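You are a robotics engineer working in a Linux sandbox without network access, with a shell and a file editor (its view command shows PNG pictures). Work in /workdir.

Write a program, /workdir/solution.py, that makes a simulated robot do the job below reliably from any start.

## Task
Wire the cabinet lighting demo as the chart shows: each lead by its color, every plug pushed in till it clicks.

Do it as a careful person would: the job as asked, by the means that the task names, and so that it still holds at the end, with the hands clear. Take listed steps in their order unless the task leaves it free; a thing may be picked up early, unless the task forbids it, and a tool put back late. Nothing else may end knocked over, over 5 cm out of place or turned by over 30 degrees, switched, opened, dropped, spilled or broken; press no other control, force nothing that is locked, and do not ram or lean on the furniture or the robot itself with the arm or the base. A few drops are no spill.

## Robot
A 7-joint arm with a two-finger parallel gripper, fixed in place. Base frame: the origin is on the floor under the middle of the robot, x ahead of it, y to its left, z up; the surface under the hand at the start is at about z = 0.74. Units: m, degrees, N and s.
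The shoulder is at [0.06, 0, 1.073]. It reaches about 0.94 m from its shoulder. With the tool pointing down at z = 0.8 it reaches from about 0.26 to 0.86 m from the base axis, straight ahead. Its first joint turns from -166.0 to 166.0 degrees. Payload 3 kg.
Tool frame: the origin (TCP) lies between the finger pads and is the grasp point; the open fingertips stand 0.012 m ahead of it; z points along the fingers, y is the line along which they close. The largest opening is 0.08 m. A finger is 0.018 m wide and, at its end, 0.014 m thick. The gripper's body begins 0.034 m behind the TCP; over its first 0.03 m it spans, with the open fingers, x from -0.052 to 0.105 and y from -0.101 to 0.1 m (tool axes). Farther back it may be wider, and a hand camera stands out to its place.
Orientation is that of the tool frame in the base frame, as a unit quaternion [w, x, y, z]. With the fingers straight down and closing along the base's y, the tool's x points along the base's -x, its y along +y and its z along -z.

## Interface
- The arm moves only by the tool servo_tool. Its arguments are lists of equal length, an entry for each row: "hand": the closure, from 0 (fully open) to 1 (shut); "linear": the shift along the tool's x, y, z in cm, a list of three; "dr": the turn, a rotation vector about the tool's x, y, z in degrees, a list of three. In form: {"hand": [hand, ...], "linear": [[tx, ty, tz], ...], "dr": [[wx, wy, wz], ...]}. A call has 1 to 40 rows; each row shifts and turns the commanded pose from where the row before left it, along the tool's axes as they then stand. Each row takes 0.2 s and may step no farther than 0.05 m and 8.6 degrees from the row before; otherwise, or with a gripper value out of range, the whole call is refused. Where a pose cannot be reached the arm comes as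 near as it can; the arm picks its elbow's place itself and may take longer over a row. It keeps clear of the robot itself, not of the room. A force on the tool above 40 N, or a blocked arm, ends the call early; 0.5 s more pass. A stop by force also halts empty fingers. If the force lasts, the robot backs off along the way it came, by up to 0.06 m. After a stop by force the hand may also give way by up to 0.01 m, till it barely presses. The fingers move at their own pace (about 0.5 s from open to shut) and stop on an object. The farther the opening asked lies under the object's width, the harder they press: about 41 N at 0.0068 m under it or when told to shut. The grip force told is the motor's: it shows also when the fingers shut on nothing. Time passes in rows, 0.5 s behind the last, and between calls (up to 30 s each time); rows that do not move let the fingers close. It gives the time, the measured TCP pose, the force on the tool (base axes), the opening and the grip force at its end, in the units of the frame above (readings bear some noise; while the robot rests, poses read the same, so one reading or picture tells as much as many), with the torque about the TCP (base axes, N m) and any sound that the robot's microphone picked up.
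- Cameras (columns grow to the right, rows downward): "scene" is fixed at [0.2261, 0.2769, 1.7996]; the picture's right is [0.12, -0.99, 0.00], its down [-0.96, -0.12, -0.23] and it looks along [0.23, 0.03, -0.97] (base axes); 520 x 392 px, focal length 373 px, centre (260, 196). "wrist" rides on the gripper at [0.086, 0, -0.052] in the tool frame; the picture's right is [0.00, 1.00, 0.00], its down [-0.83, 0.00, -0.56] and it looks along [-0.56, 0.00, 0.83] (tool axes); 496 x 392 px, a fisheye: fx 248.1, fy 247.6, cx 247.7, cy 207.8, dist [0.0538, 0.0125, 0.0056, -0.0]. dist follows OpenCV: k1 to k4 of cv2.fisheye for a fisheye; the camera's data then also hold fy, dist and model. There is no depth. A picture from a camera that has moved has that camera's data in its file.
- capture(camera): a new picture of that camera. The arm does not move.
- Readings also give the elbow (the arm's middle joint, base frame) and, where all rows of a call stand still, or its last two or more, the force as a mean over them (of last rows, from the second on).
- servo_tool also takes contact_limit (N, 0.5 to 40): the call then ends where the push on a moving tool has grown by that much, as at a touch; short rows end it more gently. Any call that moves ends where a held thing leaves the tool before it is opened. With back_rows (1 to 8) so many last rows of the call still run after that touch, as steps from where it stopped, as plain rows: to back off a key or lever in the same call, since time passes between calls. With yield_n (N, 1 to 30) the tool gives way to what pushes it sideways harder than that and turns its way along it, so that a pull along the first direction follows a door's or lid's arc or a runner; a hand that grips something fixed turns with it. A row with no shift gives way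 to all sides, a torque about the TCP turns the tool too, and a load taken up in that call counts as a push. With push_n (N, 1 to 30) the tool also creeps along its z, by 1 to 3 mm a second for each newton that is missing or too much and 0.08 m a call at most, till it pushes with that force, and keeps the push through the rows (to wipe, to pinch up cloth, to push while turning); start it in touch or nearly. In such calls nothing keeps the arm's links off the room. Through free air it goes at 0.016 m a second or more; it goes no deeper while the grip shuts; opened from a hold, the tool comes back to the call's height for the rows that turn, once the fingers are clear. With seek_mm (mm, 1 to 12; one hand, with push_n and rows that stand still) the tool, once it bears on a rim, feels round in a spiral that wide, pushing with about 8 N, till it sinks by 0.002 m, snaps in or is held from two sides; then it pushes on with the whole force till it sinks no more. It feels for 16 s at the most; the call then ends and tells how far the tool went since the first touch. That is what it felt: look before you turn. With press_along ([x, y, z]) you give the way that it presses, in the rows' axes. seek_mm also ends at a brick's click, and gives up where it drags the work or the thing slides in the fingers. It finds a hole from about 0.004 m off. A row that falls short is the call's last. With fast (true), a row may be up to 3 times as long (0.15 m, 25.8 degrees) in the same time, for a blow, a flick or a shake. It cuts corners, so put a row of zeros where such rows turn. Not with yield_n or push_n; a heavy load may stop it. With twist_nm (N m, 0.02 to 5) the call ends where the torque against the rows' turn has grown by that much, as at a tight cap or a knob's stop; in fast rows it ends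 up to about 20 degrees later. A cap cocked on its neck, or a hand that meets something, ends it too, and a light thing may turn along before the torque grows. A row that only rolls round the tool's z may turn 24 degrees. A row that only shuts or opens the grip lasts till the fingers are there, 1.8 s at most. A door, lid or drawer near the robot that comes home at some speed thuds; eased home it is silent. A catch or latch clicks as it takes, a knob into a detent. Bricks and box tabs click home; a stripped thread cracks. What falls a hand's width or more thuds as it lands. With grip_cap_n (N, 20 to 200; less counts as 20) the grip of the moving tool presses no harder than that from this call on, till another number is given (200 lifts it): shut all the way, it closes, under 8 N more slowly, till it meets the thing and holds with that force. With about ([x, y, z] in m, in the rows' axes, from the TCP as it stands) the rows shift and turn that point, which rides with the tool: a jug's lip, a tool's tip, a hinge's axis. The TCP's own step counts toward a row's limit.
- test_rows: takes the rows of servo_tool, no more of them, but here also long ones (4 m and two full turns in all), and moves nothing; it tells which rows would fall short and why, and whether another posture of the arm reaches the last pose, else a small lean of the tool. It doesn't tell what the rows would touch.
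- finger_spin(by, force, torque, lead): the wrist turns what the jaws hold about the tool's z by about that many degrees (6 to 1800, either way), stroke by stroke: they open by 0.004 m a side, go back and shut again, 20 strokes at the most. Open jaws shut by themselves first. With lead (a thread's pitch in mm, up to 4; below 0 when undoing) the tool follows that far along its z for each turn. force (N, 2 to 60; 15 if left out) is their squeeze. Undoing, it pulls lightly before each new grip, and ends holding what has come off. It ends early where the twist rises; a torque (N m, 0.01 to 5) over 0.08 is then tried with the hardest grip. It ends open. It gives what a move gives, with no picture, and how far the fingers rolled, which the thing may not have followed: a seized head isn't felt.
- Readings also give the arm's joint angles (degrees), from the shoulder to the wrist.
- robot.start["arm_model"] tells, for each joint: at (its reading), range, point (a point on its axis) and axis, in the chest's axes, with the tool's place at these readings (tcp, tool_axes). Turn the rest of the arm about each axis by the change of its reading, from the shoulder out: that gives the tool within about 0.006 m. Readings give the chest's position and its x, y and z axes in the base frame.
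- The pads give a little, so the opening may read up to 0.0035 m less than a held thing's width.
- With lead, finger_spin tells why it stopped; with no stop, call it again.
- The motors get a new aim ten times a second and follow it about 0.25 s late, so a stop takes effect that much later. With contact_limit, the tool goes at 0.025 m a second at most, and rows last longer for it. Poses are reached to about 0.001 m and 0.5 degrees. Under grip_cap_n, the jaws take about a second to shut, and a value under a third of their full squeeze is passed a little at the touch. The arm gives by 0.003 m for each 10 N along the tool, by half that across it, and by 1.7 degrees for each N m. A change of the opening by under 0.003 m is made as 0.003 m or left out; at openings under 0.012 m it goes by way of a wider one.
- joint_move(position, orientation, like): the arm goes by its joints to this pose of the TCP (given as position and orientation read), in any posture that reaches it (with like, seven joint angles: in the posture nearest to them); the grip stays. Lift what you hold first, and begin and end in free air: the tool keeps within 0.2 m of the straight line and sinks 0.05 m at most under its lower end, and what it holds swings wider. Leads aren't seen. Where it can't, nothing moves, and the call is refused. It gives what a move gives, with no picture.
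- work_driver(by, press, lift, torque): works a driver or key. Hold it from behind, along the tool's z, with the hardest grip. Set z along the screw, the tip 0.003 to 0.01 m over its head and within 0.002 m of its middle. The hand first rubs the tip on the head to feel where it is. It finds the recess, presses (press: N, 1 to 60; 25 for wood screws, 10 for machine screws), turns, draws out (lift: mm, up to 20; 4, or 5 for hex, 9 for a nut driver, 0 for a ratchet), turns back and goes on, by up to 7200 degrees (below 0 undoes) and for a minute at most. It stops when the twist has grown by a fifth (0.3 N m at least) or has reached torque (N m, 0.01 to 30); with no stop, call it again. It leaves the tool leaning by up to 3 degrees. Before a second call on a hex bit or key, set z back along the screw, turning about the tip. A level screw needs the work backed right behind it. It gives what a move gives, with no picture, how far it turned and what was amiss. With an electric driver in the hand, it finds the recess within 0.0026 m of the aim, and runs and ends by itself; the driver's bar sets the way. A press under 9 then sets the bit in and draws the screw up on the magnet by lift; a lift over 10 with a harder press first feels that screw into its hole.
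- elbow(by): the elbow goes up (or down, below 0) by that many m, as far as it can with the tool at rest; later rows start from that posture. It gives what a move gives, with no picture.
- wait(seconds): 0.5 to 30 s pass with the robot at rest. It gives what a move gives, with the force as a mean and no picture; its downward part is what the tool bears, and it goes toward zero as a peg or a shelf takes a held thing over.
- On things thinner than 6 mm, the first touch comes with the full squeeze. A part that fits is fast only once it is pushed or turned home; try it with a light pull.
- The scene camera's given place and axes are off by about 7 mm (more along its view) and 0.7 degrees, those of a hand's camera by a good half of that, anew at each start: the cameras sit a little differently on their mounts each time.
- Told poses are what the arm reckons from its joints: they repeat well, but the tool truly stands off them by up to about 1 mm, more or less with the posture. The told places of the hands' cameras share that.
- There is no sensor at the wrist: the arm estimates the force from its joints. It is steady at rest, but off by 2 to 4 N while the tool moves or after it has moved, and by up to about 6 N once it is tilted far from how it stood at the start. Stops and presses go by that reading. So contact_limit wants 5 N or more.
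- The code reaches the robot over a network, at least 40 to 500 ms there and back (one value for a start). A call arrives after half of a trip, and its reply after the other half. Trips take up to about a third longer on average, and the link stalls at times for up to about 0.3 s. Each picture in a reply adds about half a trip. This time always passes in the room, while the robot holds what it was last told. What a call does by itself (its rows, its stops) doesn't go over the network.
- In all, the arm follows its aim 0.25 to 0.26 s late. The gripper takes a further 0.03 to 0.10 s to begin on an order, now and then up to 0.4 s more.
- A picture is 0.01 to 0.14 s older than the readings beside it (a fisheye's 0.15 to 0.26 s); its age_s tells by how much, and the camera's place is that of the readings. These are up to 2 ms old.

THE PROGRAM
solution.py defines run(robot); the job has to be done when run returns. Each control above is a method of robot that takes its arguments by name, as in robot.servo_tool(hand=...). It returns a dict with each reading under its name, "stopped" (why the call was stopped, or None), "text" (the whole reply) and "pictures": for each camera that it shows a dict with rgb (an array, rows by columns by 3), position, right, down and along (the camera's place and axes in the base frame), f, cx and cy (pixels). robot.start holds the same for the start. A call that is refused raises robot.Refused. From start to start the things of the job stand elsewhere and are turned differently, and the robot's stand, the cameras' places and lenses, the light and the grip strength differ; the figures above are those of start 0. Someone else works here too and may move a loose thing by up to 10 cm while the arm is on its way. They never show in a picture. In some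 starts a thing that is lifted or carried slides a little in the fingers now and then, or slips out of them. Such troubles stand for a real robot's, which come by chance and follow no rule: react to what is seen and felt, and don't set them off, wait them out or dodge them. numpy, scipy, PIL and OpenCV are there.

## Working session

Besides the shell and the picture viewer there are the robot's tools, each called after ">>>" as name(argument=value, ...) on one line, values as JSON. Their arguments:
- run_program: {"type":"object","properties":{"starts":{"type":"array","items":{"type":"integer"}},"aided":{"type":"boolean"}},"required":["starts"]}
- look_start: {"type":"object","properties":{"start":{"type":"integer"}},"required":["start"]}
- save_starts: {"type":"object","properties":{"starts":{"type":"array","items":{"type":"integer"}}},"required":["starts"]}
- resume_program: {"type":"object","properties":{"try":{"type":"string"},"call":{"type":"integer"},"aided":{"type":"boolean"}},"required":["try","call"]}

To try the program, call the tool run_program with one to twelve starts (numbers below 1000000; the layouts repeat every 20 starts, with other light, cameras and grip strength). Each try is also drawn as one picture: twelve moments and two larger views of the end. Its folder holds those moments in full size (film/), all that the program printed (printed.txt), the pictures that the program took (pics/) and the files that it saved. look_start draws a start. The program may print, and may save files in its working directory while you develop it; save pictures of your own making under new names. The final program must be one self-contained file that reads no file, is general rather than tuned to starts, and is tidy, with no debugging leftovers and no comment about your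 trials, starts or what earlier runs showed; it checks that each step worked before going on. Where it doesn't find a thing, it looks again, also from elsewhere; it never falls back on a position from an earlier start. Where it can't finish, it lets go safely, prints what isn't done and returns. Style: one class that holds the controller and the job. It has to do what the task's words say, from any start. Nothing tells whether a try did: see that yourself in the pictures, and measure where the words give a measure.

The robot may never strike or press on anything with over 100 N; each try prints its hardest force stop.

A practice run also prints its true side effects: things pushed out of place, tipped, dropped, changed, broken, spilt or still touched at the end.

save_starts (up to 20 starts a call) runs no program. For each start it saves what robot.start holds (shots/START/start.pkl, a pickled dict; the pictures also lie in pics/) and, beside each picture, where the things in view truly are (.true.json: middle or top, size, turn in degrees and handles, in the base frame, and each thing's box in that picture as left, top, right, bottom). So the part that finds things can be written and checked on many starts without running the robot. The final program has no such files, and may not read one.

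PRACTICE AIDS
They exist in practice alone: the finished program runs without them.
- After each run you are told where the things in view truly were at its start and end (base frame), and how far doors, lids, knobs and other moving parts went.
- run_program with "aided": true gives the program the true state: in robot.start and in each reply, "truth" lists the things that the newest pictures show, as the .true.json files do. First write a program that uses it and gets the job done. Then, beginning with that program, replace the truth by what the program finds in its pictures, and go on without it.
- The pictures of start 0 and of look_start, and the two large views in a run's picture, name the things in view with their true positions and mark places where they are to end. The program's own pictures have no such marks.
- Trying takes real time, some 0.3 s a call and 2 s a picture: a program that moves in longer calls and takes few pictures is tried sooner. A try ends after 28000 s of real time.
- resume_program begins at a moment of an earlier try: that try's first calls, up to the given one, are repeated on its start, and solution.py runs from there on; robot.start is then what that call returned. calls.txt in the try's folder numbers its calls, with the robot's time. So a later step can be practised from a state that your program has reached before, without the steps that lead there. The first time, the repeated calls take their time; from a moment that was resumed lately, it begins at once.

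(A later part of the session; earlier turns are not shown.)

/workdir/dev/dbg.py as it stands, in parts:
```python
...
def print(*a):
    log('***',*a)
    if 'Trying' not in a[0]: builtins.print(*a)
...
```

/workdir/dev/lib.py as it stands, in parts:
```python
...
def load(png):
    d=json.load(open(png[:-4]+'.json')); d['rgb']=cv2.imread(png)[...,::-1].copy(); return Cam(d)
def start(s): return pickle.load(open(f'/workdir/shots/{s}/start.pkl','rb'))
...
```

>>> run_program(starts=[2000,2001,2002,2003,2004,2005,2006,2007,2008,2009,2010,2011])

```text
start 2000: the program ran to its end; ended at 781 s after 465 calls; force stops 0; side effects: none; picture: runs/040_start2000/film.png
truly, at the start (base frame, m): purple lead middle [0.275, 0.32, 0.743]; purple plug middle [0.36, 0.399, 0.746], turned -67.0 degrees; purple plug middle [0.391, 0.326, 0.746], turned -67.0 degrees; yellow lead middle [0.167, 0.48, 0.743]; yellow plug middle [0.26, 0.55, 0.746], turned -74.0 degrees; yellow plug middle [0.283, 0.473, 0.746], turned -74.0 degrees; orange lead middle [0.433, 0.244, 0.743]; orange plug middle [0.489, 0.346, 0.746], turned -49.0 degrees; orange plug middle [0.541, 0.286, 0.746], turned -49.0 degrees; red lead middle [0.728, -0.13, 0.743]; red plug middle [0.748, -0.015, 0.746], turned -30.0 degrees; red plug middle [0.817, -0.055, 0.746], turned -30.0 degrees; green lead middle [0.531, 0.141, 0.743]; green plug middle [0.558, 0.255, 0.746], turned -33.0 degrees; green plug middle [0.625, 0.211, 0.746], turned -33.0 degrees; blue lead middle [0.533, 0.052, 0.744]
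truly, at the end (base frame, m): purple lead middle [0.375, 0.407, 0.755]; purple plug middle [0.358, 0.556, 0.77], turned -45.0 degrees; purple plug middle [0.524, 0.389, 0.77], turned -45.0 degrees; yellow lead middle [0.38, 0.381, 0.756]; yellow plug middle [0.425, 0.488, 0.77], turned -45.0 degrees; yellow plug middle [0.49, 0.423, 0.771], turned -45.0 degrees; orange lead middle [0.511, 0.249, 0.756]; orange plug middle [0.557, 0.356, 0.77], turned -45.0 degrees; orange plug middle [0.622, 0.291, 0.77], turned -45.0 degrees; red lead middle [0.677, 0.108, 0.758]; red plug middle [0.653, 0.26, 0.77], turned -44.0 degrees; red plug middle [0.828, 0.085, 0.77], turned -45.0 degrees; green lead middle [0.713, 0.076, 0.758]; green plug middle [0.684, 0.229, 0.77], turned -44.0 degrees; green plug middle [0.867, 0.046, 0.77], turned -45.0 degrees; blue lead middle [0.678, 0.084, 0.752]
All twelve plugs clicked in as the chart shows and are still home.

start 2001: the program ran to its end; ended at 742 s after 480 calls; force stops 0; side effects: none; picture: runs/040_start2001/film.png
truly, at the start (base frame, m): purple lead middle [0.226, 0.387, 0.743]; purple plug middle [0.266, 0.497, 0.746], turned -40.0 degrees; purple plug middle [0.327, 0.446, 0.746], turned -40.0 degrees; yellow lead middle [0.144, 0.545, 0.743]; yellow plug middle [0.206, 0.644, 0.746], turned -52.0 degrees; yellow plug middle [0.255, 0.581, 0.746], turned -52.0 degrees; orange lead middle [0.376, 0.298, 0.743]; orange plug middle [0.428, 0.403, 0.746], turned -46.0 degrees; orange plug middle [0.483, 0.345, 0.746], turned -46.0 degrees; red lead middle [0.655, 0.051, 0.743]; red plug middle [0.725, 0.144, 0.746], turned -57.0 degrees; red plug middle [0.768, 0.077, 0.746], turned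 -57.0 degrees; green lead middle [0.464, 0.224, 0.743]; green plug middle [0.51, 0.331, 0.746], turned -43.0 degrees; green plug middle [0.568, 0.276, 0.746], turned -43.0 degrees; blue lead middle [0.431, 0.099, 0.742]
truly, at the end (base frame, m): purple lead middle [0.304, 0.478, 0.755]; purple plug middle [0.287, 0.626, 0.77], turned -45.0 degrees; purple plug middle [0.453, 0.46, 0.77], turned -45.0 degrees; yellow lead middle [0.309, 0.452, 0.755]; yellow plug middle [0.354, 0.559, 0.77], turned -45.0 degrees; yellow plug middle [0.42, 0.493, 0.77], turned -45.0 degrees; orange lead middle [0.441, 0.32, 0.756]; orange plug middle [0.486, 0.427, 0.771], turned -45.0 degrees; orange plug middle [0.551, 0.362, 0.77], turned -45.0 degrees; red lead middle [0.606, 0.179, 0.758]; red plug middle [0.583, 0.331, 0.77], turned -44.0 degrees; red plug middle [0.757, 0.156, 0.77], turned -45.0 degrees; green lead middle [0.642, 0.146, 0.758]; green plug middle [0.614, 0.3, 0.77], turned -45.0 degrees; green plug middle [0.796, 0.117, 0.77], turned -45.0 degrees; blue lead middle [0.607, 0.155, 0.753]
All twelve plugs clicked in as the chart shows and are still home.

start 2002: the program ran to its end; ended at 751 s after 457 calls; force stops 0; side effects: none; picture: runs/040_start2002/film.png
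truly, at the start (base frame, m): purple lead middle [0.195, 0.421, 0.743]; purple plug middle [0.273, 0.508, 0.746], turned -62.0 degrees; purple plug middle [0.311, 0.437, 0.746], turned -62.0 degrees; yellow lead middle [0.134, 0.525, 0.743]; yellow plug middle [0.204, 0.618, 0.746], turned -57.0 degrees; yellow plug middle [0.248, 0.551, 0.746], turned -57.0 degrees; orange lead middle [0.302, 0.299, 0.743]; orange plug middle [0.364, 0.398, 0.746], turned -53.0 degrees; orange plug middle [0.413, 0.334, 0.746], turned -53.0 degrees; red lead middle [0.553, -0.016, 0.742]; red plug middle [0.642, 0.059, 0.746], turned -71.0 degrees; red plug middle [0.669, -0.016, 0.746], turned -71.0 degrees; green lead middle [0.391, 0.244, 0.743]; green plug middle [0.479, 0.321, 0.746], turned -69.0 degrees; green plug middle [0.508, 0.246, 0.746], turned -69.0 degrees; blue lead middle [0.502, 0.076, 0.743]
truly, at the end (base frame, m): purple lead middle [0.305, 0.478, 0.755]; purple plug middle [0.287, 0.626, 0.77], turned -45.0 degrees; purple plug middle [0.453, 0.46, 0.77], turned -45.0 degrees; yellow lead middle [0.309, 0.452, 0.755]; yellow plug middle [0.354, 0.559, 0.77], turned -45.0 degrees; yellow plug middle [0.42, 0.493, 0.77], turned -45.0 degrees; orange lead middle [0.444, 0.316, 0.755]; orange plug middle [0.486, 0.427, 0.77], turned -45.0 degrees; orange plug middle [0.551, 0.362, 0.77], turned -45.0 degrees; red lead middle [0.605, 0.18, 0.758]; red plug middle [0.583, 0.331, 0.77], turned -45.0 degrees; red plug middle [0.757, 0.156, 0.771], turned -45.0 degrees; green lead middle [0.642, 0.147, 0.758]; green plug middle [0.614, 0.3, 0.77], turned -45.0 degrees; green plug middle [0.796, 0.117, 0.77], turned -45.0 degrees; blue lead middle [0.612, 0.151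, 0.752]
All twelve plugs clicked in as the chart shows and are still home.

start 2003: the program ran to its end; ended at 810 s after 476 calls; force stops 0; side effects: none; picture: runs/040_start2003/film.png
truly, at the start (base frame, m): purple lead middle [0.343, 0.452, 0.743]; purple plug middle [0.386, 0.561, 0.746], turned -41.0 degrees; purple plug middle [0.446, 0.508, 0.746], turned -41.0 degrees; yellow lead middle [0.271, 0.538, 0.743]; yellow plug middle [0.281, 0.655, 0.746], turned -25.0 degrees; yellow plug middle [0.354, 0.621, 0.746], turned -25.0 degrees; orange lead middle [0.422, 0.39, 0.743]; orange plug middle [0.503, 0.473, 0.746], turned -64.0 degrees; orange plug middle [0.538, 0.401, 0.746], turned -64.0 degrees; red lead middle [0.695, 0.034, 0.743]; red plug middle [0.753, 0.135, 0.746], turned -50.0 degrees; red plug middle [0.804, 0.074, 0.746], turned -50.0 degrees; green lead middle [0.539, 0.276, 0.743]; green plug middle [0.584, 0.383, 0.746], turned -43.0 degrees; green plug middle [0.643, 0.329, 0.746], turned -43.0 degrees; blue lead middle [0.523, 0.123, 0.74]
truly, at the end (base frame, m): purple lead middle [0.41, 0.514, 0.755]; purple plug middle [0.393, 0.662, 0.77], turned -45.0 degrees; purple plug middle [0.559, 0.496, 0.77], turned -45.0 degrees; yellow lead middle [0.415, 0.487, 0.755]; yellow plug middle [0.46, 0.595, 0.77], turned -45.0 degrees; yellow plug middle [0.526, 0.529, 0.77], turned -45.0 degrees; orange lead middle [0.55, 0.352, 0.755]; orange plug middle [0.592, 0.462, 0.77], turned -45.0 degrees; orange plug middle [0.657, 0.397, 0.77], turned -45.0 degrees; red lead middle [0.714, 0.213, 0.755]; red plug middle [0.689, 0.366, 0.77], turned -45.0 degrees; red plug middle [0.863, 0.191, 0.771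], turned -45.0 degrees; green lead middle [0.742, 0.222, 0.76]; green plug middle [0.719, 0.335, 0.77], turned -47.0 degrees; green plug middle [0.9, 0.153, 0.77], turned -50.0 degrees; blue lead middle [0.71, 0.192, 0.755]
All twelve plugs clicked in as the chart shows and are still home.

start 2004: the program ran to its end; ended at 811 s after 527 calls; force stops 0; side effects: none; picture: runs/040_start2004/film.png
truly, at the start (base frame, m): purple lead middle [0.352, 0.385, 0.743]; purple plug middle [0.398, 0.49, 0.746], turned -42.0 degrees; purple plug middle [0.459, 0.438, 0.746], turned -45.0 degrees; yellow lead middle [0.243, 0.357, 0.741]; yellow plug middle [0.252, 0.474, 0.746], turned -23.0 degrees; yellow plug middle [0.33, 0.435, 0.748], turned -29.0 degrees; orange lead middle [0.429, 0.256, 0.744]; orange plug middle [0.51, 0.343, 0.746], turned -63.0 degrees; orange plug middle [0.544, 0.269, 0.746], turned -62.0 degrees; red lead middle [0.73, -0.076, 0.743]; red plug middle [0.785, 0.026, 0.746], turned -48.0 degrees; red plug middle [0.838, -0.033, 0.746], turned -48.0 degrees; green lead middle [0.517, 0.236, 0.743]; green plug middle [0.599, 0.318, 0.746], turned -65.0 degrees; green plug middle [0.633, 0.245, 0.746], turned -65.0 degrees; blue lead middle [0.566, 0.072, 0.743]
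truly, at the end (base frame, m): purple lead middle [0.41, 0.443, 0.756]; purple plug middle [0.393, 0.591, 0.77], turned -45.0 degrees; purple plug middle [0.559, 0.425, 0.77], turned -45.0 degrees; yellow lead middle [0.418, 0.414, 0.752]; yellow plug middle [0.46, 0.524, 0.77], turned -45.0 degrees; yellow plug middle [0.526, 0.458, 0.77], turned -45.0 degrees; orange lead middle [0.55, 0.281, 0.755]; orange plug middle [0.592, 0.391, 0.77], turned -45.0 degrees; orange plug middle [0.657, 0.326, 0.77], turned -45.0 degrees; red lead middle [0.708, 0.146, 0.758]; red plug middle [0.689, 0.295, 0.77], turned -45.0 degrees; red plug middle [0.862, 0.121, 0.77], turned -49.0 degrees; green lead middle [0.742, 0.117, 0.757]; green plug middle [0.72, 0.264, 0.77], turned -43.0 degrees; green plug middle [0.901, 0.082, 0.77], turned -50.0 degrees; blue lead middle [0.711, 0.121, 0.752]
Trying again: the green plug sits too askew in the fingers.
All twelve plugs clicked in as the chart shows and are still home.

start 2005: the program ran to its end; ended at 766 s after 504 calls; force stops 0; side effects: none; picture: runs/040_start2005/film.png
truly, at the start (base frame, m): purple lead middle [0.361, 0.356, 0.743]; purple plug middle [0.368, 0.472, 0.746], turned -23.0 degrees; purple plug middle [0.441, 0.44, 0.746], turned -23.0 degrees; yellow lead middle [0.256, 0.508, 0.743]; yellow plug middle [0.308, 0.613, 0.746], turned -46.0 degrees; yellow plug middle [0.363, 0.555, 0.746], turned -46.0 degrees; orange lead middle [0.472, 0.259, 0.743]; orange plug middle [0.523, 0.358, 0.746], turned -42.0 degrees; orange plug middle [0.583, 0.305, 0.746], turned -42.0 degrees; red lead middle [0.644, 0.027, 0.743]; red plug middle [0.708, 0.123, 0.746], turned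 -57.0 degrees; red plug middle [0.757, 0.058, 0.746], turned -54.0 degrees; green lead middle [0.482, 0.147, 0.742]; green plug middle [0.534, 0.25, 0.746], turned -45.0 degrees; green plug middle [0.59, 0.193, 0.746], turned -47.0 degrees; blue lead middle [0.556, 0.072, 0.743]
truly, at the end (base frame, m): purple lead middle [0.411, 0.442, 0.755]; purple plug middle [0.393, 0.591, 0.77], turned -45.0 degrees; purple plug middle [0.559, 0.425, 0.77], turned -45.0 degrees; yellow lead middle [0.415, 0.416, 0.755]; yellow plug middle [0.46, 0.524, 0.77], turned -45.0 degrees; yellow plug middle [0.526, 0.458, 0.77], turned -45.0 degrees; orange lead middle [0.54, 0.292, 0.756]; orange plug middle [0.592, 0.392, 0.77], turned -45.0 degrees; orange plug middle [0.657, 0.326, 0.77], turned -45.0 degrees; red lead middle [0.709, 0.147, 0.759]; red plug middle [0.689, 0.295, 0.77], turned -45.0 degrees; red plug middle [0.863, 0.12, 0.771], turned -45.0 degrees; green lead middle [0.749, 0.112, 0.754]; green plug middle [0.72, 0.264, 0.77], turned -45.0 degrees; green plug middle [0.902, 0.082, 0.77], turned -45.0 degrees; blue lead middle [0.711, 0.121, 0.754]
All twelve plugs clicked in as the chart shows and are still home.

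start 2006: the program ran to its end; ended at 1069 s after 672 calls; force stops 0; side effects: none; picture: runs/040_start2006/film.png
truly, at the start (base frame, m): purple lead middle [0.265, 0.493, 0.744]; purple plug middle [0.351, 0.573, 0.746], turned -64.0 degrees; purple plug middle [0.381, 0.499, 0.746], turned -69.0 degrees; yellow lead middle [0.225, 0.583, 0.744]; yellow plug middle [0.227, 0.703, 0.746], turned -19.0 degrees; yellow plug middle [0.299, 0.67, 0.746], turned -23.0 degrees; orange lead middle [0.368, 0.454, 0.743]; orange plug middle [0.442, 0.544, 0.746], turned -60.0 degrees; orange plug middle [0.483, 0.475, 0.746], turned -60.0 degrees; red lead middle [0.635, 0.04, 0.742]; red plug middle [0.684, 0.146, 0.746], turned -45.0 degrees; red plug middle [0.741, 0.09, 0.746], turned -45.0 degrees; green lead middle [0.585, 0.245, 0.743]; green plug middle [0.582, 0.362, 0.746], turned -19.0 degrees; green plug middle [0.658, 0.337, 0.746], turned -18.0 degrees; blue lead middle [0.571, 0.165, 0.744]
truly, at the end (base frame, m): purple lead middle [0.379, 0.544, 0.754]; purple plug middle [0.358, 0.696, 0.77], turned -43.0 degrees; purple plug middle [0.523, 0.531, 0.77], turned -47.0 degrees; yellow lead middle [0.38, 0.522, 0.755]; yellow plug middle [0.425, 0.63, 0.77], turned -45.0 degrees; yellow plug middle [0.491, 0.564, 0.77], turned -45.0 degrees; orange lead middle [0.512, 0.39, 0.755]; orange plug middle [0.557, 0.498, 0.77], turned -45.0 degrees; orange plug middle [0.622, 0.433, 0.77], turned -45.0 degrees; red lead middle [0.674, 0.253, 0.755]; red plug middle [0.653, 0.401, 0.77], turned -45.0 degrees; red plug middle [0.827, 0.227, 0.77], turned -48.0 degrees; green lead middle [0.715, 0.216, 0.757]; green plug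 middle [0.684, 0.37, 0.77], turned -45.0 degrees; green plug middle [0.867, 0.188, 0.771], turned -45.0 degrees; blue lead middle [0.683, 0.222, 0.753]
Trying again: the fingers met something on their way down.
Trying again: the fingers met something on their way down.
Trying again: the fingers met something on their way down.
Trying again: the fingers met something on their way down.
All twelve plugs clicked in as the chart shows and are still home.

start 2007: the program ran to its end; ended at 865 s after 592 calls; force stops 1, the hardest at 186 N; side effects: none; picture: runs/040_start2007/film.png
truly, at the start (base frame, m): purple lead middle [0.313, 0.391, 0.743]; purple plug middle [0.359, 0.51, 0.746], turned -31.0 degrees; purple plug middle [0.413, 0.434, 0.746], turned -42.0 degrees; yellow lead middle [0.234, 0.597, 0.743]; yellow plug middle [0.322, 0.674, 0.746], turned -69.0 degrees; yellow plug middle [0.351, 0.599, 0.746], turned -69.0 degrees; orange lead middle [0.398, 0.339, 0.743]; orange plug middle [0.463, 0.431, 0.746], turned -52.0 degrees; orange plug middle [0.512, 0.372, 0.746], turned -57.0 degrees; red lead middle [0.787, 0.026, 0.743]; red plug middle [0.774, 0.142, 0.746], turned -14.0 degrees; red plug middle [0.852, 0.122, 0.746], turned -14.0 degrees; green lead middle [0.514, 0.32, 0.743]; green plug middle [0.593, 0.411, 0.746], turned -65.0 degrees; green plug middle [0.626, 0.338, 0.746], turned -65.0 degrees; blue lead middle [0.607, 0.068, 0.742]
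truly, at the end (base frame, m): purple lead middle [0.412, 0.515, 0.754]; purple plug middle [0.393, 0.662, 0.769], turned -45.0 degrees; purple plug middle [0.559, 0.496, 0.77], turned -46.0 degrees; yellow lead middle [0.415, 0.487, 0.756]; yellow plug middle [0.46, 0.594, 0.77], turned -45.0 degrees; yellow plug middle [0.526, 0.529, 0.77], turned -45.0 degrees; orange lead middle [0.548, 0.355, 0.753]; orange plug middle [0.592, 0.462, 0.77], turned -45.0 degrees; orange plug middle [0.657, 0.397, 0.769], turned -45.0 degrees; red lead middle [0.712, 0.215, 0.758]; red plug middle [0.689, 0.366, 0.77], turned -45.0 degrees; red plug middle [0.863, 0.191, 0.77], turned -45.0 degrees; green lead middle [0.75, 0.18, 0.758]; green plug middle [0.72, 0.335, 0.77], turned -45.0 degrees; green plug middle [0.902, 0.152, 0.77], turned -45.0 degrees; blue lead middle [0.718, 0.186, 0.753]
Trying again: the plug was stopped on its way.
All twelve plugs clicked in as the chart shows and are still home.

start 2008: the program ran to its end; ended at 755 s after 486 calls; force stops 0; side effects: none; picture: runs/040_start2008/film.png
truly, at the start (base frame, m): purple lead middle [0.344, 0.359, 0.743]; purple plug middle [0.376, 0.471, 0.746], turned -36.0 degrees; purple plug middle [0.44, 0.424, 0.746], turned -36.0 degrees; yellow lead middle [0.273, 0.477, 0.743]; yellow plug middle [0.29, 0.593, 0.746], turned -29.0 degrees; yellow plug middle [0.36, 0.554, 0.746], turned -29.0 degrees; orange lead middle [0.437, 0.31, 0.743]; orange plug middle [0.512, 0.399, 0.746], turned -60.0 degrees; orange plug middle [0.552, 0.329, 0.746], turned -60.0 degrees; red lead middle [0.811, -0.033, 0.743]; red plug middle [0.858, 0.074, 0.746], turned -44.0 degrees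; red plug middle [0.916, 0.019, 0.746], turned -44.0 degrees; green lead middle [0.54, 0.129, 0.743]; green plug middle [0.559, 0.244, 0.746], turned -29.0 degrees; green plug middle [0.629, 0.205, 0.746], turned -29.0 degrees; blue lead middle [0.66, 0.027, 0.743]
truly, at the end (base frame, m): purple lead middle [0.411, 0.443, 0.755]; purple plug middle [0.393, 0.591, 0.77], turned -45.0 degrees; purple plug middle [0.559, 0.425, 0.77], turned -45.0 degrees; yellow lead middle [0.416, 0.416, 0.755]; yellow plug middle [0.46, 0.524, 0.77], turned -45.0 degrees; yellow plug middle [0.526, 0.458, 0.77], turned -45.0 degrees; orange lead middle [0.55, 0.281, 0.755]; orange plug middle [0.592, 0.392, 0.77], turned -45.0 degrees; orange plug middle [0.657, 0.326, 0.77], turned -45.0 degrees; red lead middle [0.712, 0.144, 0.758]; red plug middle [0.689, 0.295, 0.77], turned -45.0 degrees; red plug middle [0.863, 0.121, 0.77], turned -45.0 degrees; green lead middle [0.749, 0.11, 0.757]; green plug middle [0.72, 0.264, 0.77], turned -44.0 degrees; green plug middle [0.902, 0.082, 0.77], turned -45.0 degrees; blue lead middle [0.715, 0.118, 0.752]
All twelve plugs clicked in as the chart shows and are still home.

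start 2009: the program ran to its end; ended at 963 s after 633 calls; force stops 0; side effects: none; picture: runs/040_start2009/film.png
truly, at the start (base frame, m): purple lead middle [0.278, 0.401, 0.743]; purple plug middle [0.361, 0.492, 0.746], turned -74.0 degrees; purple plug middle [0.383, 0.415, 0.746], turned -74.0 degrees; yellow lead middle [0.177, 0.411, 0.743]; yellow plug middle [0.22, 0.519, 0.746], turned -42.0 degrees; yellow plug middle [0.28, 0.466, 0.746], turned -42.0 degrees; orange lead middle [0.371, 0.335, 0.743]; orange plug middle [0.469, 0.399, 0.746], turned -77.0 degrees; orange plug middle [0.487, 0.321, 0.746], turned -77.0 degrees; red lead middle [0.733, -0.056, 0.743]; red plug middle [0.749, 0.059, 0.746], turned -28.0 degrees; red plug middle [0.82, 0.021, 0.746], turned -28.0 degrees; green lead middle [0.52, 0.178, 0.743]; green plug middle [0.575, 0.28, 0.746], turned -48.0 degrees; green plug middle [0.628, 0.22, 0.746], turned -48.0 degrees; blue lead middle [0.601, 0.032, 0.743]
truly, at the end (base frame, m): purple lead middle [0.346, 0.438, 0.755]; purple plug middle [0.322, 0.591, 0.771], turned -45.0 degrees; purple plug middle [0.488, 0.425, 0.77], turned -45.0 degrees; yellow lead middle [0.344, 0.416, 0.756]; yellow plug middle [0.389, 0.524, 0.77], turned -45.0 degrees; yellow plug middle [0.455, 0.458, 0.77], turned -45.0 degrees; orange lead middle [0.478, 0.283, 0.753]; orange plug middle [0.522, 0.391, 0.77], turned -45.0 degrees; orange plug middle [0.587, 0.326, 0.769], turned -45.0 degrees; red lead middle [0.64, 0.145, 0.759]; red plug middle [0.618, 0.295, 0.771], turned -45.0 degrees; red plug middle [0.792, 0.121, 0.771], turned -47.0 degrees; green lead middle [0.678, 0.111, 0.758]; green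 plug middle [0.649, 0.264, 0.77], turned -45.0 degrees; green plug middle [0.831, 0.082, 0.77], turned -45.0 degrees; blue lead middle [0.643, 0.119, 0.753]
All twelve plugs clicked in as the chart shows and are still home.

start 2010: the program ran to its end; ended at 916 s after 543 calls; force stops 0; side effects: none; picture: runs/040_start2010/film.png
truly, at the start (base frame, m): purple lead middle [0.336, 0.35, 0.743]; purple plug middle [0.383, 0.457, 0.746], turned -44.0 degrees; purple plug middle [0.44, 0.402, 0.746], turned -44.0 degrees; yellow lead middle [0.272, 0.508, 0.743]; yellow plug middle [0.338, 0.604, 0.746], turned -55.0 degrees; yellow plug middle [0.384, 0.538, 0.746], turned -55.0 degrees; orange lead middle [0.425, 0.26, 0.743]; orange plug middle [0.478, 0.364, 0.746], turned -47.0 degrees; orange plug middle [0.532, 0.305, 0.746], turned -47.0 degrees; red lead middle [0.667, -0.001, 0.743]; red plug middle [0.766, 0.06, 0.746], turned -78.0 degrees; red plug middle [0.783, -0.018, 0.746], turned -78.0 degrees; green lead middle [0.542, 0.121, 0.744]; green plug middle [0.562, 0.236, 0.746], turned -30.0 degrees; green plug middle [0.631, 0.196, 0.746], turned -32.0 degrees; blue lead middle [0.578, 0.144, 0.743]
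truly, at the end (base frame, m): purple lead middle [0.412, 0.442, 0.755]; purple plug middle [0.393, 0.591, 0.769], turned -45.0 degrees; purple plug middle [0.559, 0.425, 0.77], turned -46.0 degrees; yellow lead middle [0.415, 0.417, 0.755]; yellow plug middle [0.46, 0.524, 0.77], turned -45.0 degrees; yellow plug middle [0.526, 0.458, 0.77], turned -45.0 degrees; orange lead middle [0.55, 0.281, 0.755]; orange plug middle [0.592, 0.391, 0.77], turned -45.0 degrees; orange plug middle [0.657, 0.327, 0.77], turned -45.0 degrees; red lead middle [0.71, 0.147, 0.76]; red plug middle [0.689, 0.295, 0.77], turned -45.0 degrees; red plug middle [0.863, 0.121, 0.771], turned -45.0 degrees; green lead middle [0.749, 0.111, 0.753]; green plug middle [0.72, 0.264, 0.77], turned -44.0 degrees; green plug middle [0.902, 0.082, 0.77], turned -46.0 degrees; blue lead middle [0.71, 0.122, 0.754]
All twelve plugs clicked in as the chart shows and are still home.

start 2011: the program ran to its end; ended at 668 s after 420 calls; force stops 0; side effects: none; picture: runs/040_start2011/film.png
truly, at the start (base frame, m): purple lead middle [0.282, 0.438, 0.743]; purple plug middle [0.348, 0.534, 0.746], turned -55.0 degrees; purple plug middle [0.394, 0.469, 0.746], turned -55.0 degrees; yellow lead middle [0.118, 0.509, 0.743]; yellow plug middle [0.217, 0.57, 0.746], turned -79.0 degrees; yellow plug middle [0.233, 0.492, 0.746], turned -79.0 degrees; orange lead middle [0.382, 0.329, 0.743]; orange plug middle [0.427, 0.437, 0.746], turned -43.0 degrees; orange plug middle [0.486, 0.383, 0.746], turned -43.0 degrees; red lead middle [0.646, 0.045, 0.743]; red plug middle [0.701, 0.147, 0.746], turned -48.0 degrees; red plug middle [0.754, 0.087, 0.746], turned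 -48.0 degrees; green lead middle [0.45, 0.257, 0.743]; green plug middle [0.514, 0.354, 0.746], turned -53.0 degrees; green plug middle [0.562, 0.29, 0.746], turned -53.0 degrees; blue lead middle [0.545, 0.153, 0.743]
truly, at the end (base frame, m): purple lead middle [0.34, 0.513, 0.755]; purple plug middle [0.322, 0.662, 0.771], turned -45.0 degrees; purple plug middle [0.488, 0.495, 0.77], turned -45.0 degrees; yellow lead middle [0.344, 0.487, 0.755]; yellow plug middle [0.389, 0.594, 0.77], turned -45.0 degrees; yellow plug middle [0.455, 0.529, 0.77], turned -45.0 degrees; orange lead middle [0.476, 0.355, 0.755]; orange plug middle [0.522, 0.462, 0.77], turned -45.0 degrees; orange plug middle [0.587, 0.397, 0.77], turned -45.0 degrees; red lead middle [0.641, 0.215, 0.757]; red plug middle [0.618, 0.366, 0.77], turned -44.0 degrees; red plug middle [0.792, 0.191, 0.77], turned -45.0 degrees; green lead middle [0.678, 0.182, 0.758]; green plug middle [0.649, 0.335, 0.77], turned -45.0 degrees; green plug middle [0.831, 0.152, 0.77], turned -44.0 degrees; blue lead middle [0.643, 0.19, 0.752]
All twelve plugs clicked in as the chart shows and are still home.
```

```bash
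cd /workdir/runs/040_start2007; ls; ls pics | wc -l; ls film; cat printed.txt; grep -n -i "stop\|force" calls.txt | head -20; head -30 calls.txt
```

```text
calls.txt
film
film.png
pics
printed.txt
solution.py
234
00_0s.png
01_35s.png
02_74s.png
03_111s.png
04_162s.png
05_228s.png
06_284s.png
07_388s.png
08_534s.png
09_660s.png
10_775s.png
11_865s.png
Trying again: the plug was stopped on its way.
All twelve plugs clicked in as the chart shows and are still home.
1 2.2 s joint_move
2 3.4 s wait
3 3.5 s capture
4 5.6 s joint_move
5 6.7 s wait
6 6.8 s capture
7 8.6 s joint_move
8 10.1 s joint_move
9 11.2 s wait
10 11.3 s capture
11 13.1 s joint_move
12 14.2 s wait
13 14.4 s capture
14 16.5 s joint_move
15 17.6 s wait
16 17.8 s capture
17 19.7 s joint_move
18 20.9 s wait
19 21.0 s capture
20 23.0 s joint_move
21 24.1 s wait
22 24.2 s capture
23 26.3 s joint_move
24 27.4 s wait
25 27.5 s capture
26 29.5 s joint_move
27 30.6 s wait
28 30.8 s capture
29 33.3 s joint_move
30 34.4 s wait
```

View /workdir/runs/040_start2007/film.png

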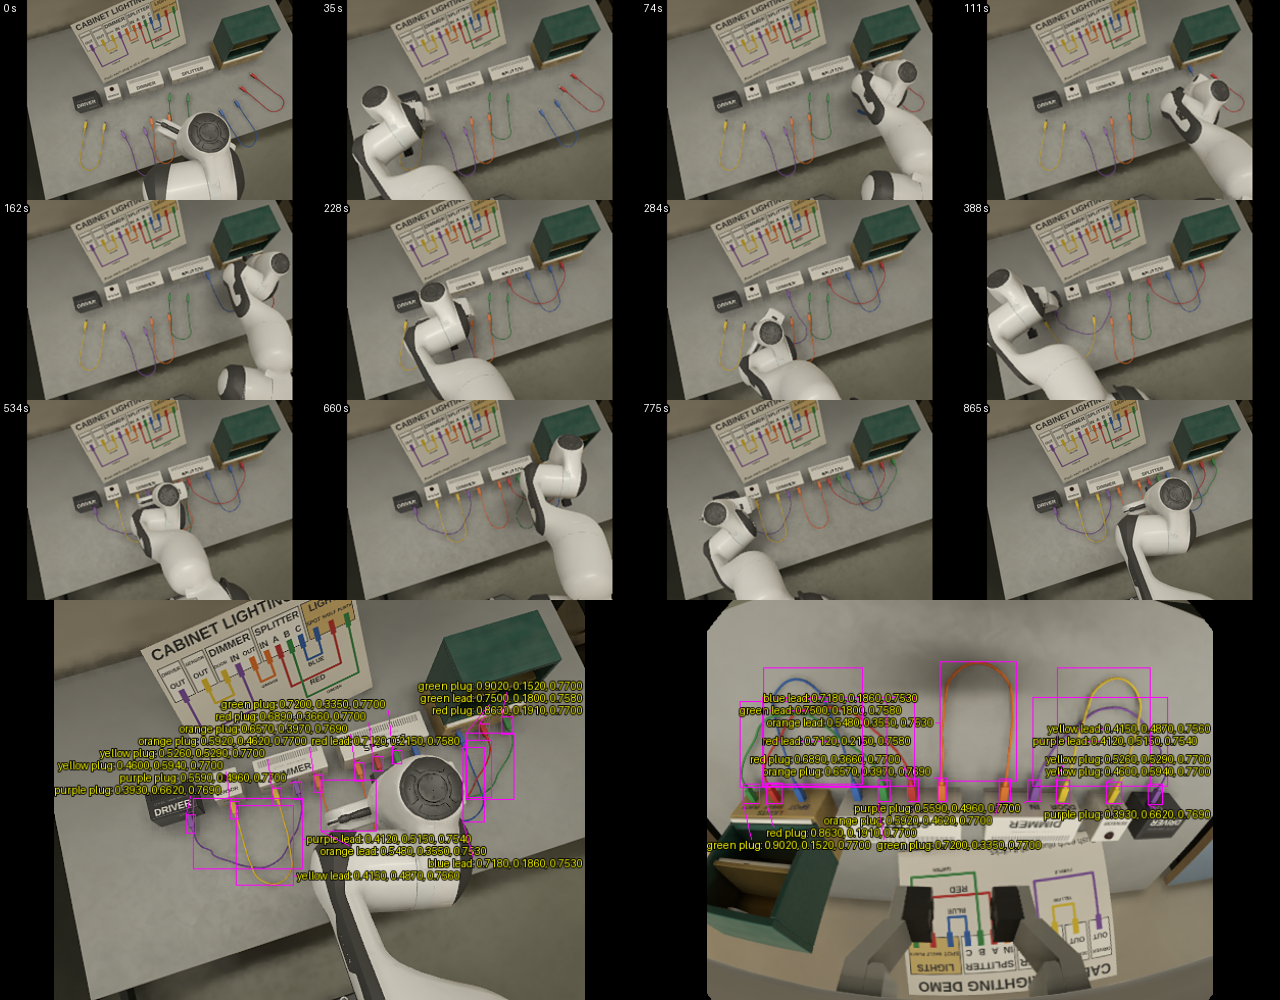

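```bash
cd /workdir/runs/040_start2007; ls pics | head -6; cat pics/$(ls pics | grep json | sed -n 20p); python3 - <<'E'
import json,glob,numpy as np
L=[l.split() for l in open('calls.txt')]
o=np.array([0.334,0.721,0.74]);R=np.array([[.7071,-.7071,0],[.7071,.7071,0],[0,0,1]]).T
J=sorted(glob.glob('pics/*.json')); print(len(J),sum(l[3]=='capture' for l in L))
k=0;s='';p=0
for l in L:
    t=float(l[1])
    s+={'joint_move':'J','wait':'','capture':'','servo_tool':'s%.0f'%(t-p)}[l[3]]+' '*(l[3] in('servo_tool',)); p=t
    if l[3]=='capture':
        j=json.load(open(J[k+len(J)-sum(x[3]=='capture' for x in L)])); k+=1
        print(s,'| call',l[0],'t',l[1],'v%d'%k,((np.array(j['position'])-o)@R).round(2)); s=''
E
```

```text
000_scene.json
000_scene.png
000_wrist.json
000_wrist.png
003_wrist.json
003_wrist.png
{"position": [0.5876, 0.1345, 0.958], "right": [-0.705, 0.7092, 0.0006], "down": [0.6576, 0.6533, 0.3752], "along": [0.2657, 0.2649, -0.9269], "f": 248.1, "cx": 247.7, "cy": 207.8, "fy": 247.6, "dist": [0.0538, 0.0125, 0.0056, -0.0], "model": "fisheye", "age_s": 0.216}117 115
J | call 3 t 3.5 v1 [ 0.41 -0.15  0.41]
J | call 6 t 6.8 v2 [ 0.38 -0.11  0.29]
JJ | call 10 t 11.3 v3 [ 0.75 -0.16  0.13]
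J | call 13 t 14.4 v4 [ 0.58 -0.15  0.13]
J | call 16 t 17.8 v5 [ 0.61 -0.15  0.13]
J | call 19 t 21.0 v6 [ 0.43 -0.16  0.13]
J | call 22 t 24.2 v7 [ 0.26 -0.14  0.14]
J | call 25 t 27.5 v8 [ 0.31 -0.15  0.14]
J | call 28 t 30.8 v9 [ 0.11 -0.15  0.14]
J | call 31 t 34.6 v10 [ 0.07 -0.18  0.25]
J | call 34 t 38.0 v11 [ 0.31 -0.18  0.25]
J | call 37 t 40.6 v12 [ 0.54 -0.18  0.25]
J | call 40 t 43.9 v13 [ 0.77 -0.18  0.25]
J | call 43 t 51.4 v14 [ 0.63 -0.23  0.22]
s2 JJ | call 48 t 57.0 v15 [ 0.69 -0.25  0.08]
s2 s3 s1 s3 s3 s3 s2  | call 57 t 75.6 v16 [ 0.69 -0.13  0.06]
s2 s3 s4 s1 s2 J | call 65 t 89.7 v17 [ 0.7  -0.13  0.14]
J | call 68 t 92.4 v18 [ 0.59 -0.24  0.22]
s2 JJ | call 73 t 99.1 v19 [ 0.67 -0.22  0.09]
s3 s3 s1 s3 s3 s3 s3 s2  | call 83 t 119.2 v20 [ 0.59 -0.13  0.07]
s2 s3 s4 s2 s2 JJ | call 92 t 134.5 v21 [ 0.59 -0.12  0.17]
JJ | call 96 t 139.8 v22 [ 0.76 -0.16  0.2 ]
s1 JJ | call 101 t 145.1 v23 [ 0.84 -0.14  0.08]
s2 s3 s1 s3 s2 s2 s2  | call 110 t 160.7 v24 [ 0.75 -0.13  0.06]
s2 s2 s9 s1 s2 J | call 118 t 178.9 v25 [ 0.75 -0.13  0.14]
JJ | call 122 t 182.8 v26 [ 0.72 -0.16  0.22]
s1 JJ | call 127 t 188.0 v27 [ 0.75 -0.19  0.09]
s2 s3 s1 s3 s4 s4 s4 s2  | call 137 t 212.2 v28 [ 0.5  -0.12  0.07]
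s2 s3 s4 s1 s2 J | call 145 t 226.6 v29 [ 0.5  -0.12  0.17]
J | call 148 t 229.4 v30 [ 0.21 -0.21  0.22]
s2 JJ | call 153 t 234.9 v31 [ 0.27 -0.25  0.09]
s2 s3 s1 s3 s3 s3 s2  | call 162 t 254.0 v32 [ 0.32 -0.13  0.07]
s2 s2 s4 s1 s2 J | call 170 t 267.0 v33 [ 0.32 -0.12  0.17]
J | call 173 t 269.5 v34 [ 0.17 -0.2   0.22]
s1 JJ | call 178 t 275.0 v35 [ 0.24 -0.2   0.09]
s2 s3 s1 s3 s3 s3 s3 s2  | call 188 t 294.8 v36 [ 0.08 -0.12  0.07]
s2 s3 s5 s1 s2 J | call 196 t 309.2 v37 [ 0.08 -0.12  0.17]
J | call 199 t 311.8 v38 [ 0.06 -0.12  0.22]
s2 JJ | call 204 t 317.4 v39 [ 0.06 -0.17  0.09]
s2 s2 s2 s1 s1 s3 s1 s2 s3 s1 s1 s3 s3 s2 J | call 221 t 347.0 v40 [ 0.18 -0.12  0.17]
J | call 224 t 349.4 v41 [ 0.27 -0.12  0.17]
J | call 227 t 352.9 v42 [ 0.06 -0.12  0.22]
s2 JJ | call 232 t 359.1 v43 [ 0.07 -0.18  0.09]
s2 s3 s1 s3 s3 s3 s3 s1 s2 JJ | call 245 t 384.6 v44 [ 0.13 -0.13  0.22]
J | call 248 t 387.6 v45 [ 0.03 -0.11  0.22]
s1 JJ | call 253 t 393.1 v46 [ 0.06 -0.14  0.09]
s2 s3 s1 s3 s4 s4 s2  | call 262 t 413.9 v47 [ 0.18 -0.12  0.07]
s2 s2 s4 s1 s2 J | call 270 t 427.2 v48 [ 0.18 -0.12  0.17]
J | call 273 t 429.7 v49 [ 0.23 -0.15  0.22]
s2 JJ | call 278 t 435.6 v50 [ 0.22 -0.18  0.09]
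s2 s3 s1 s3 s3 s2  | call 286 t 451.1 v51 [ 0.27 -0.13  0.07]
s2 s3 s4 s2 s2 J | call 294 t 466.3 v52 [ 0.27 -0.12  0.17]
J | call 297 t 468.7 v53 [ 0.34 -0.18  0.22]
s1 JJ | call 302 t 474.3 v54 [ 0.35 -0.22  0.09]
s2 s3 s1 s3 s3 s3 s2  | call 311 t 492.9 v55 [ 0.46 -0.13  0.07]
s2 s2 s5 s1 s2 J | call 319 t 507.1 v56 [ 0.46 -0.12  0.17]
J | call 322 t 509.6 v57 [ 0.3  -0.18  0.22]
s2 JJ | call 327 t 515.2 v58 [ 0.35 -0.19  0.09]
s2 s3 s1 s2 s3 s3 s3 s2  | call 337 t 535.5 v59 [ 0.37 -0.13  0.07]
s2 s3 s4 s2 s2 J | call 345 t 550.7 v60 [ 0.37 -0.12  0.17]
J | call 348 t 553.6 v61 [ 0.44 -0.12  0.22]
s2 JJ | call 353 t 559.1 v62 [ 0.44 -0.14  0.09]
s3 s3 s1 s3 s4 s4 s3 s1 s2 JJ | call 366 t 586.6 v63 [ 0.51 -0.14  0.22]
J | call 369 t 589.1 v64 [ 0.41 -0.1   0.22]
s2 JJJs2 s3 s1 s1 s7 s1 s2 JJ | call 384 t 616.3 v65 [ 0.55 -0.2   0.22]
J | call 387 t 619.1 v66 [ 0.48 -0.23  0.22]
s2 JJ | call 392 t 624.7 v67 [ 0.52 -0.26  0.09]
s2 s3 s1 s3 s4 s4 s2  | call 401 t 644.5 v68 [ 0.55 -0.13  0.07]
s2 s3 s5 s1 s2 J | call 409 t 659.0 v69 [ 0.55 -0.12  0.17]
J | call 412 t 661.5 v70 [ 0.62 -0.18  0.22]
s1 JJ | call 417 t 667.3 v71 [ 0.57 -0.2   0.08]
s2 s3 s1 s3 s3 s3 s3 s2  | call 427 t 689.8 v72 [ 0.8  -0.13  0.05]
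s2 s2 s4 s1 s2 J | call 435 t 702.8 v73 [ 0.8  -0.13  0.14]
J | call 438 t 705.0 v74 [ 0.8  -0.13  0.14]
J | call 441 t 707.7 v75 [ 0.75 -0.13  0.14]
J | call 444 t 710.2 v76 [ 0.69 -0.13  0.14]
JJ | call 448 t 713.9 v77 [ 0.59 -0.12  0.17]
J | call 451 t 716.2 v78 [ 0.55 -0.12  0.17]
J | call 454 t 718.5 v79 [ 0.5  -0.12  0.17]
J | call 457 t 720.7 v80 [ 0.46 -0.12  0.17]
J | call 460 t 723.9 v81 [ 0.37 -0.12  0.17]
J | call 463 t 726.9 v82 [ 0.32 -0.12  0.17]
J | call 466 t 729.1 v83 [ 0.27 -0.12  0.17]
J | call 469 t 731.5 v84 [ 0.18 -0.12  0.17]
J | call 472 t 733.9 v85 [ 0.09 -0.12  0.17]
JJ | call 476 t 737.7 v86 [ 0.46 -0.12  0.17]
s1 Js2 s3 s1 s3 s1 s2 J | call 487 t 755.2 v87 [ 0.46 -0.12  0.17]
JJ | call 491 t 759.0 v88 [ 0.08 -0.12  0.17]
s1 Js2 s3 s1 s3 s2 s2 J | call 502 t 777.2 v89 [ 0.08 -0.12  0.17]
J | call 505 t 779.3 v90 [ 0.08 -0.12  0.17]
J | call 508 t 782.5 v91 [ 0.18 -0.12  0.17]
J | call 511 t 785.0 v92 [ 0.27 -0.12  0.17]
J | call 514 t 787.3 v93 [ 0.32 -0.12  0.17]
J | call 517 t 789.7 v94 [ 0.37 -0.12  0.17]
J | call 520 t 792.0 v95 [ 0.46 -0.12  0.17]
J | call 523 t 794.5 v96 [ 0.5  -0.12  0.17]
J | call 526 t 796.9 v97 [ 0.55 -0.12  0.17]
J | call 529 t 800.0 v98 [ 0.59 -0.12  0.17]
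JJ | call 533 t 803.8 v99 [ 0.7  -0.13  0.14]
J | call 536 t 806.3 v100 [ 0.75 -0.13  0.14]
J | call 539 t 809.1 v101 [ 0.8  -0.13  0.14]
J | call 542 t 812.4 v102 [ 0.75 -0.13  0.14]
s1 Js2 s3 s1 s3 s1 s2 J | call 553 t 828.6 v103 [ 0.75 -0.13  0.14]
J | call 556 t 832.0 v104 [ 0.8  -0.13  0.14]
J | call 559 t 834.7 v105 [ 0.75 -0.13  0.14]
J | call 562 t 837.9 v106 [ 0.69 -0.13  0.14]
JJ | call 566 t 841.8 v107 [ 0.59 -0.12  0.17]
J | call 569 t 844.3 v108 [ 0.55 -0.12  0.17]
J | call 572 t 846.5 v109 [ 0.5  -0.12  0.17]
J | call 575 t 848.8 v110 [ 0.46 -0.12  0.17]
J | call 578 t 851.3 v111 [ 0.37 -0.12  0.17]
J | call 581 t 853.6 v112 [ 0.32 -0.12  0.17]
J | call 584 t 855.8 v113 [ 0.27 -0.12  0.17]
J | call 587 t 858.2 v114 [ 0.18 -0.12  0.17]
J | call 590 t 860.6 v115 [ 0.09 -0.12  0.17]
```

```bash
cd /workdir/runs/040_start2007; sed -n 200,224p calls.txt; ls pics | grep "png" | sed -n 38,45p; python3 - <<'E'
import cv2,numpy as np
ims=[cv2.imread(f'pics/{k}_wrist.png')[::-1,::-1] for k in (199,204,221,227,232,245)]
cv2.imwrite('/workdir/dev/g.png',np.vstack([np.hstack(ims[:3]),np.hstack(ims[3:])]))
E
cat > /workdir/solution.py <<'E'
def run(robot):
    print(robot.start["text"])
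    print({k: v for k, v in robot.start.items() if k not in ("text", "pictures")})
E
```

```text
200 313.4 s servo_tool
201 314.9 s joint_move
202 316.2 s joint_move
203 317.3 s wait
204 317.4 s capture
205 319.9 s servo_tool
206 322.0 s servo_tool
207 323.6 s servo_tool
208 324.8 s servo_tool
209 326.2 s servo_tool
210 328.9 s servo_tool
211 330.1 s servo_tool
212 331.6 s servo_tool
213 334.2 s servo_tool
214 335.4 s servo_tool
215 336.5 s servo_tool
216 339.5 s servo_tool
217 342.1 s servo_tool
218 344.1 s servo_tool
219 345.8 s joint_move
220 346.9 s wait
221 347.0 s capture
222 348.2 s joint_move
223 349.3 s wait
224 349.4 s capture
222_wrist.png
231_wrist.png
234_wrist.png
240_wrist.png
258_wrist.png
262_wrist.png
265_wrist.png
270_wrist.png[ WARN:0@0.011] global loadsave.cpp:275 findDecoder imread_('pics/199_wrist.png'): can't open/read file: check file path/integrity
Traceback (most recent call last):
  File "<stdin>", line 2, in <module>
TypeError: 'NoneType' object is not subscriptable
```

View /workdir/dev/g.png

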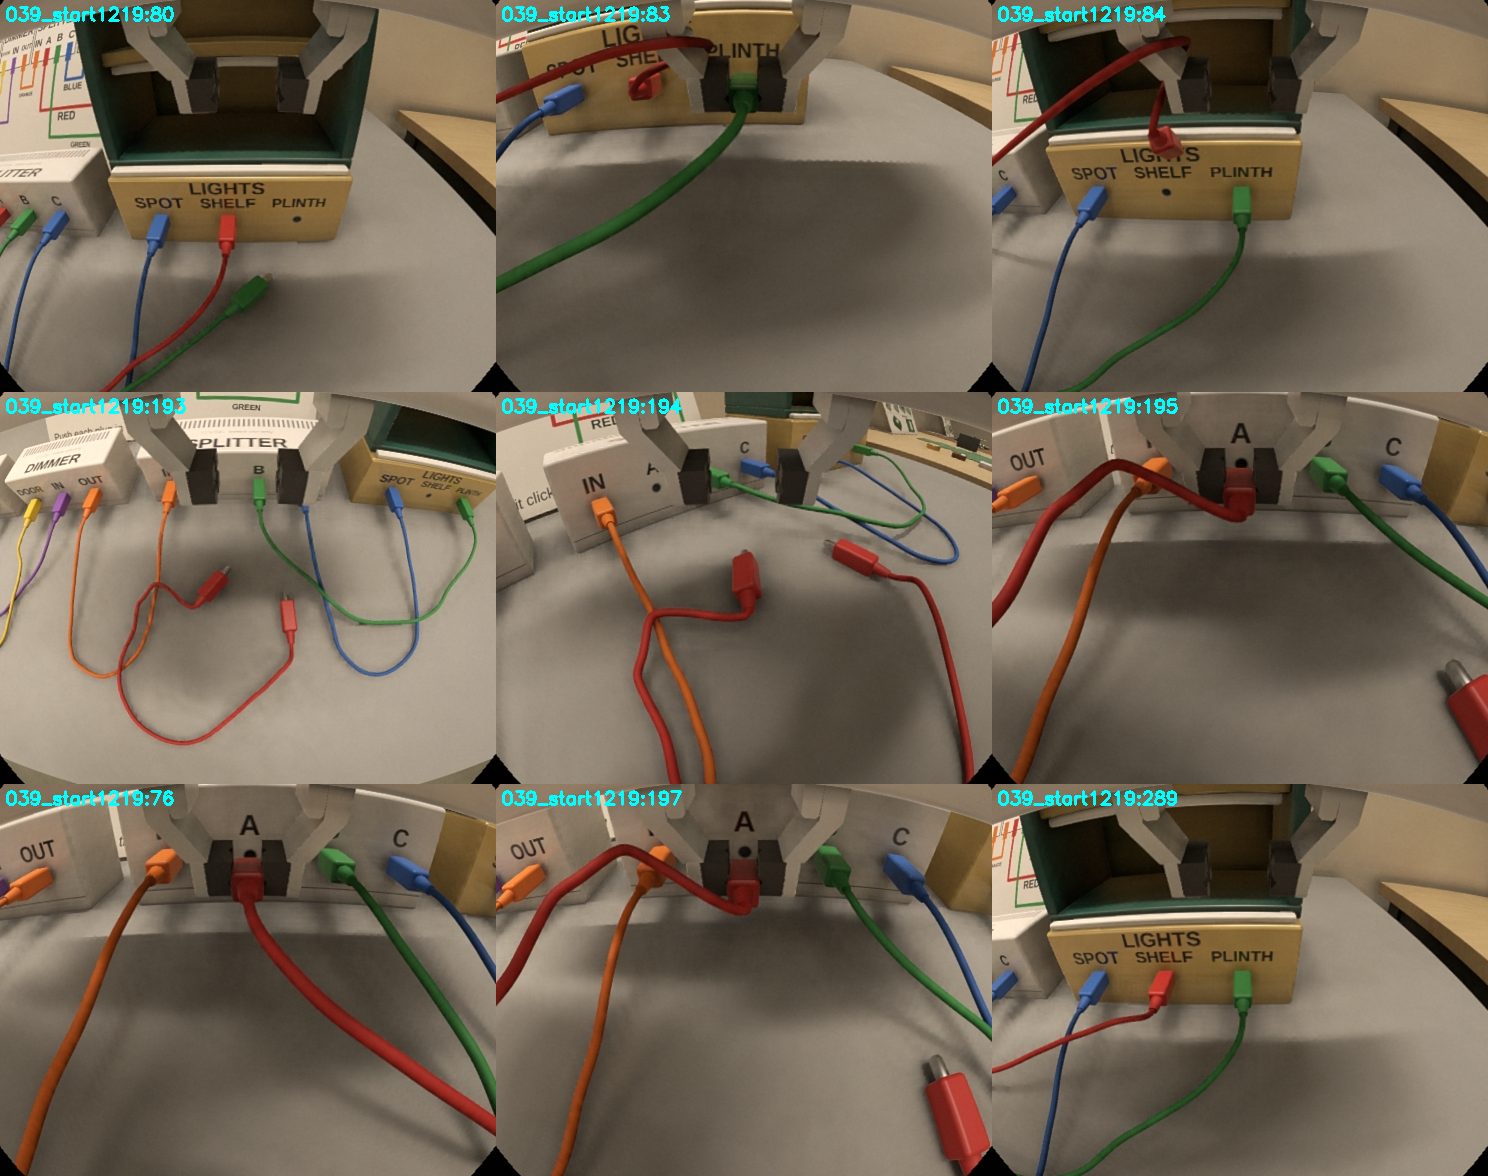

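```bash
cd /workdir/runs/040_start2007; python3 - <<'E'
import cv2,numpy as np,glob
F=sorted(glob.glob('pics/*_wrist.png'))
ims=[cv2.imread(F[k])[::-1,::-1] for k in (38,39,40,42,43,44)]
cv2.imwrite('/workdir/dev/g.png',np.vstack([np.hstack(ims[:3]),np.hstack(ims[3:])]))
E
```

```text
(no output)
```

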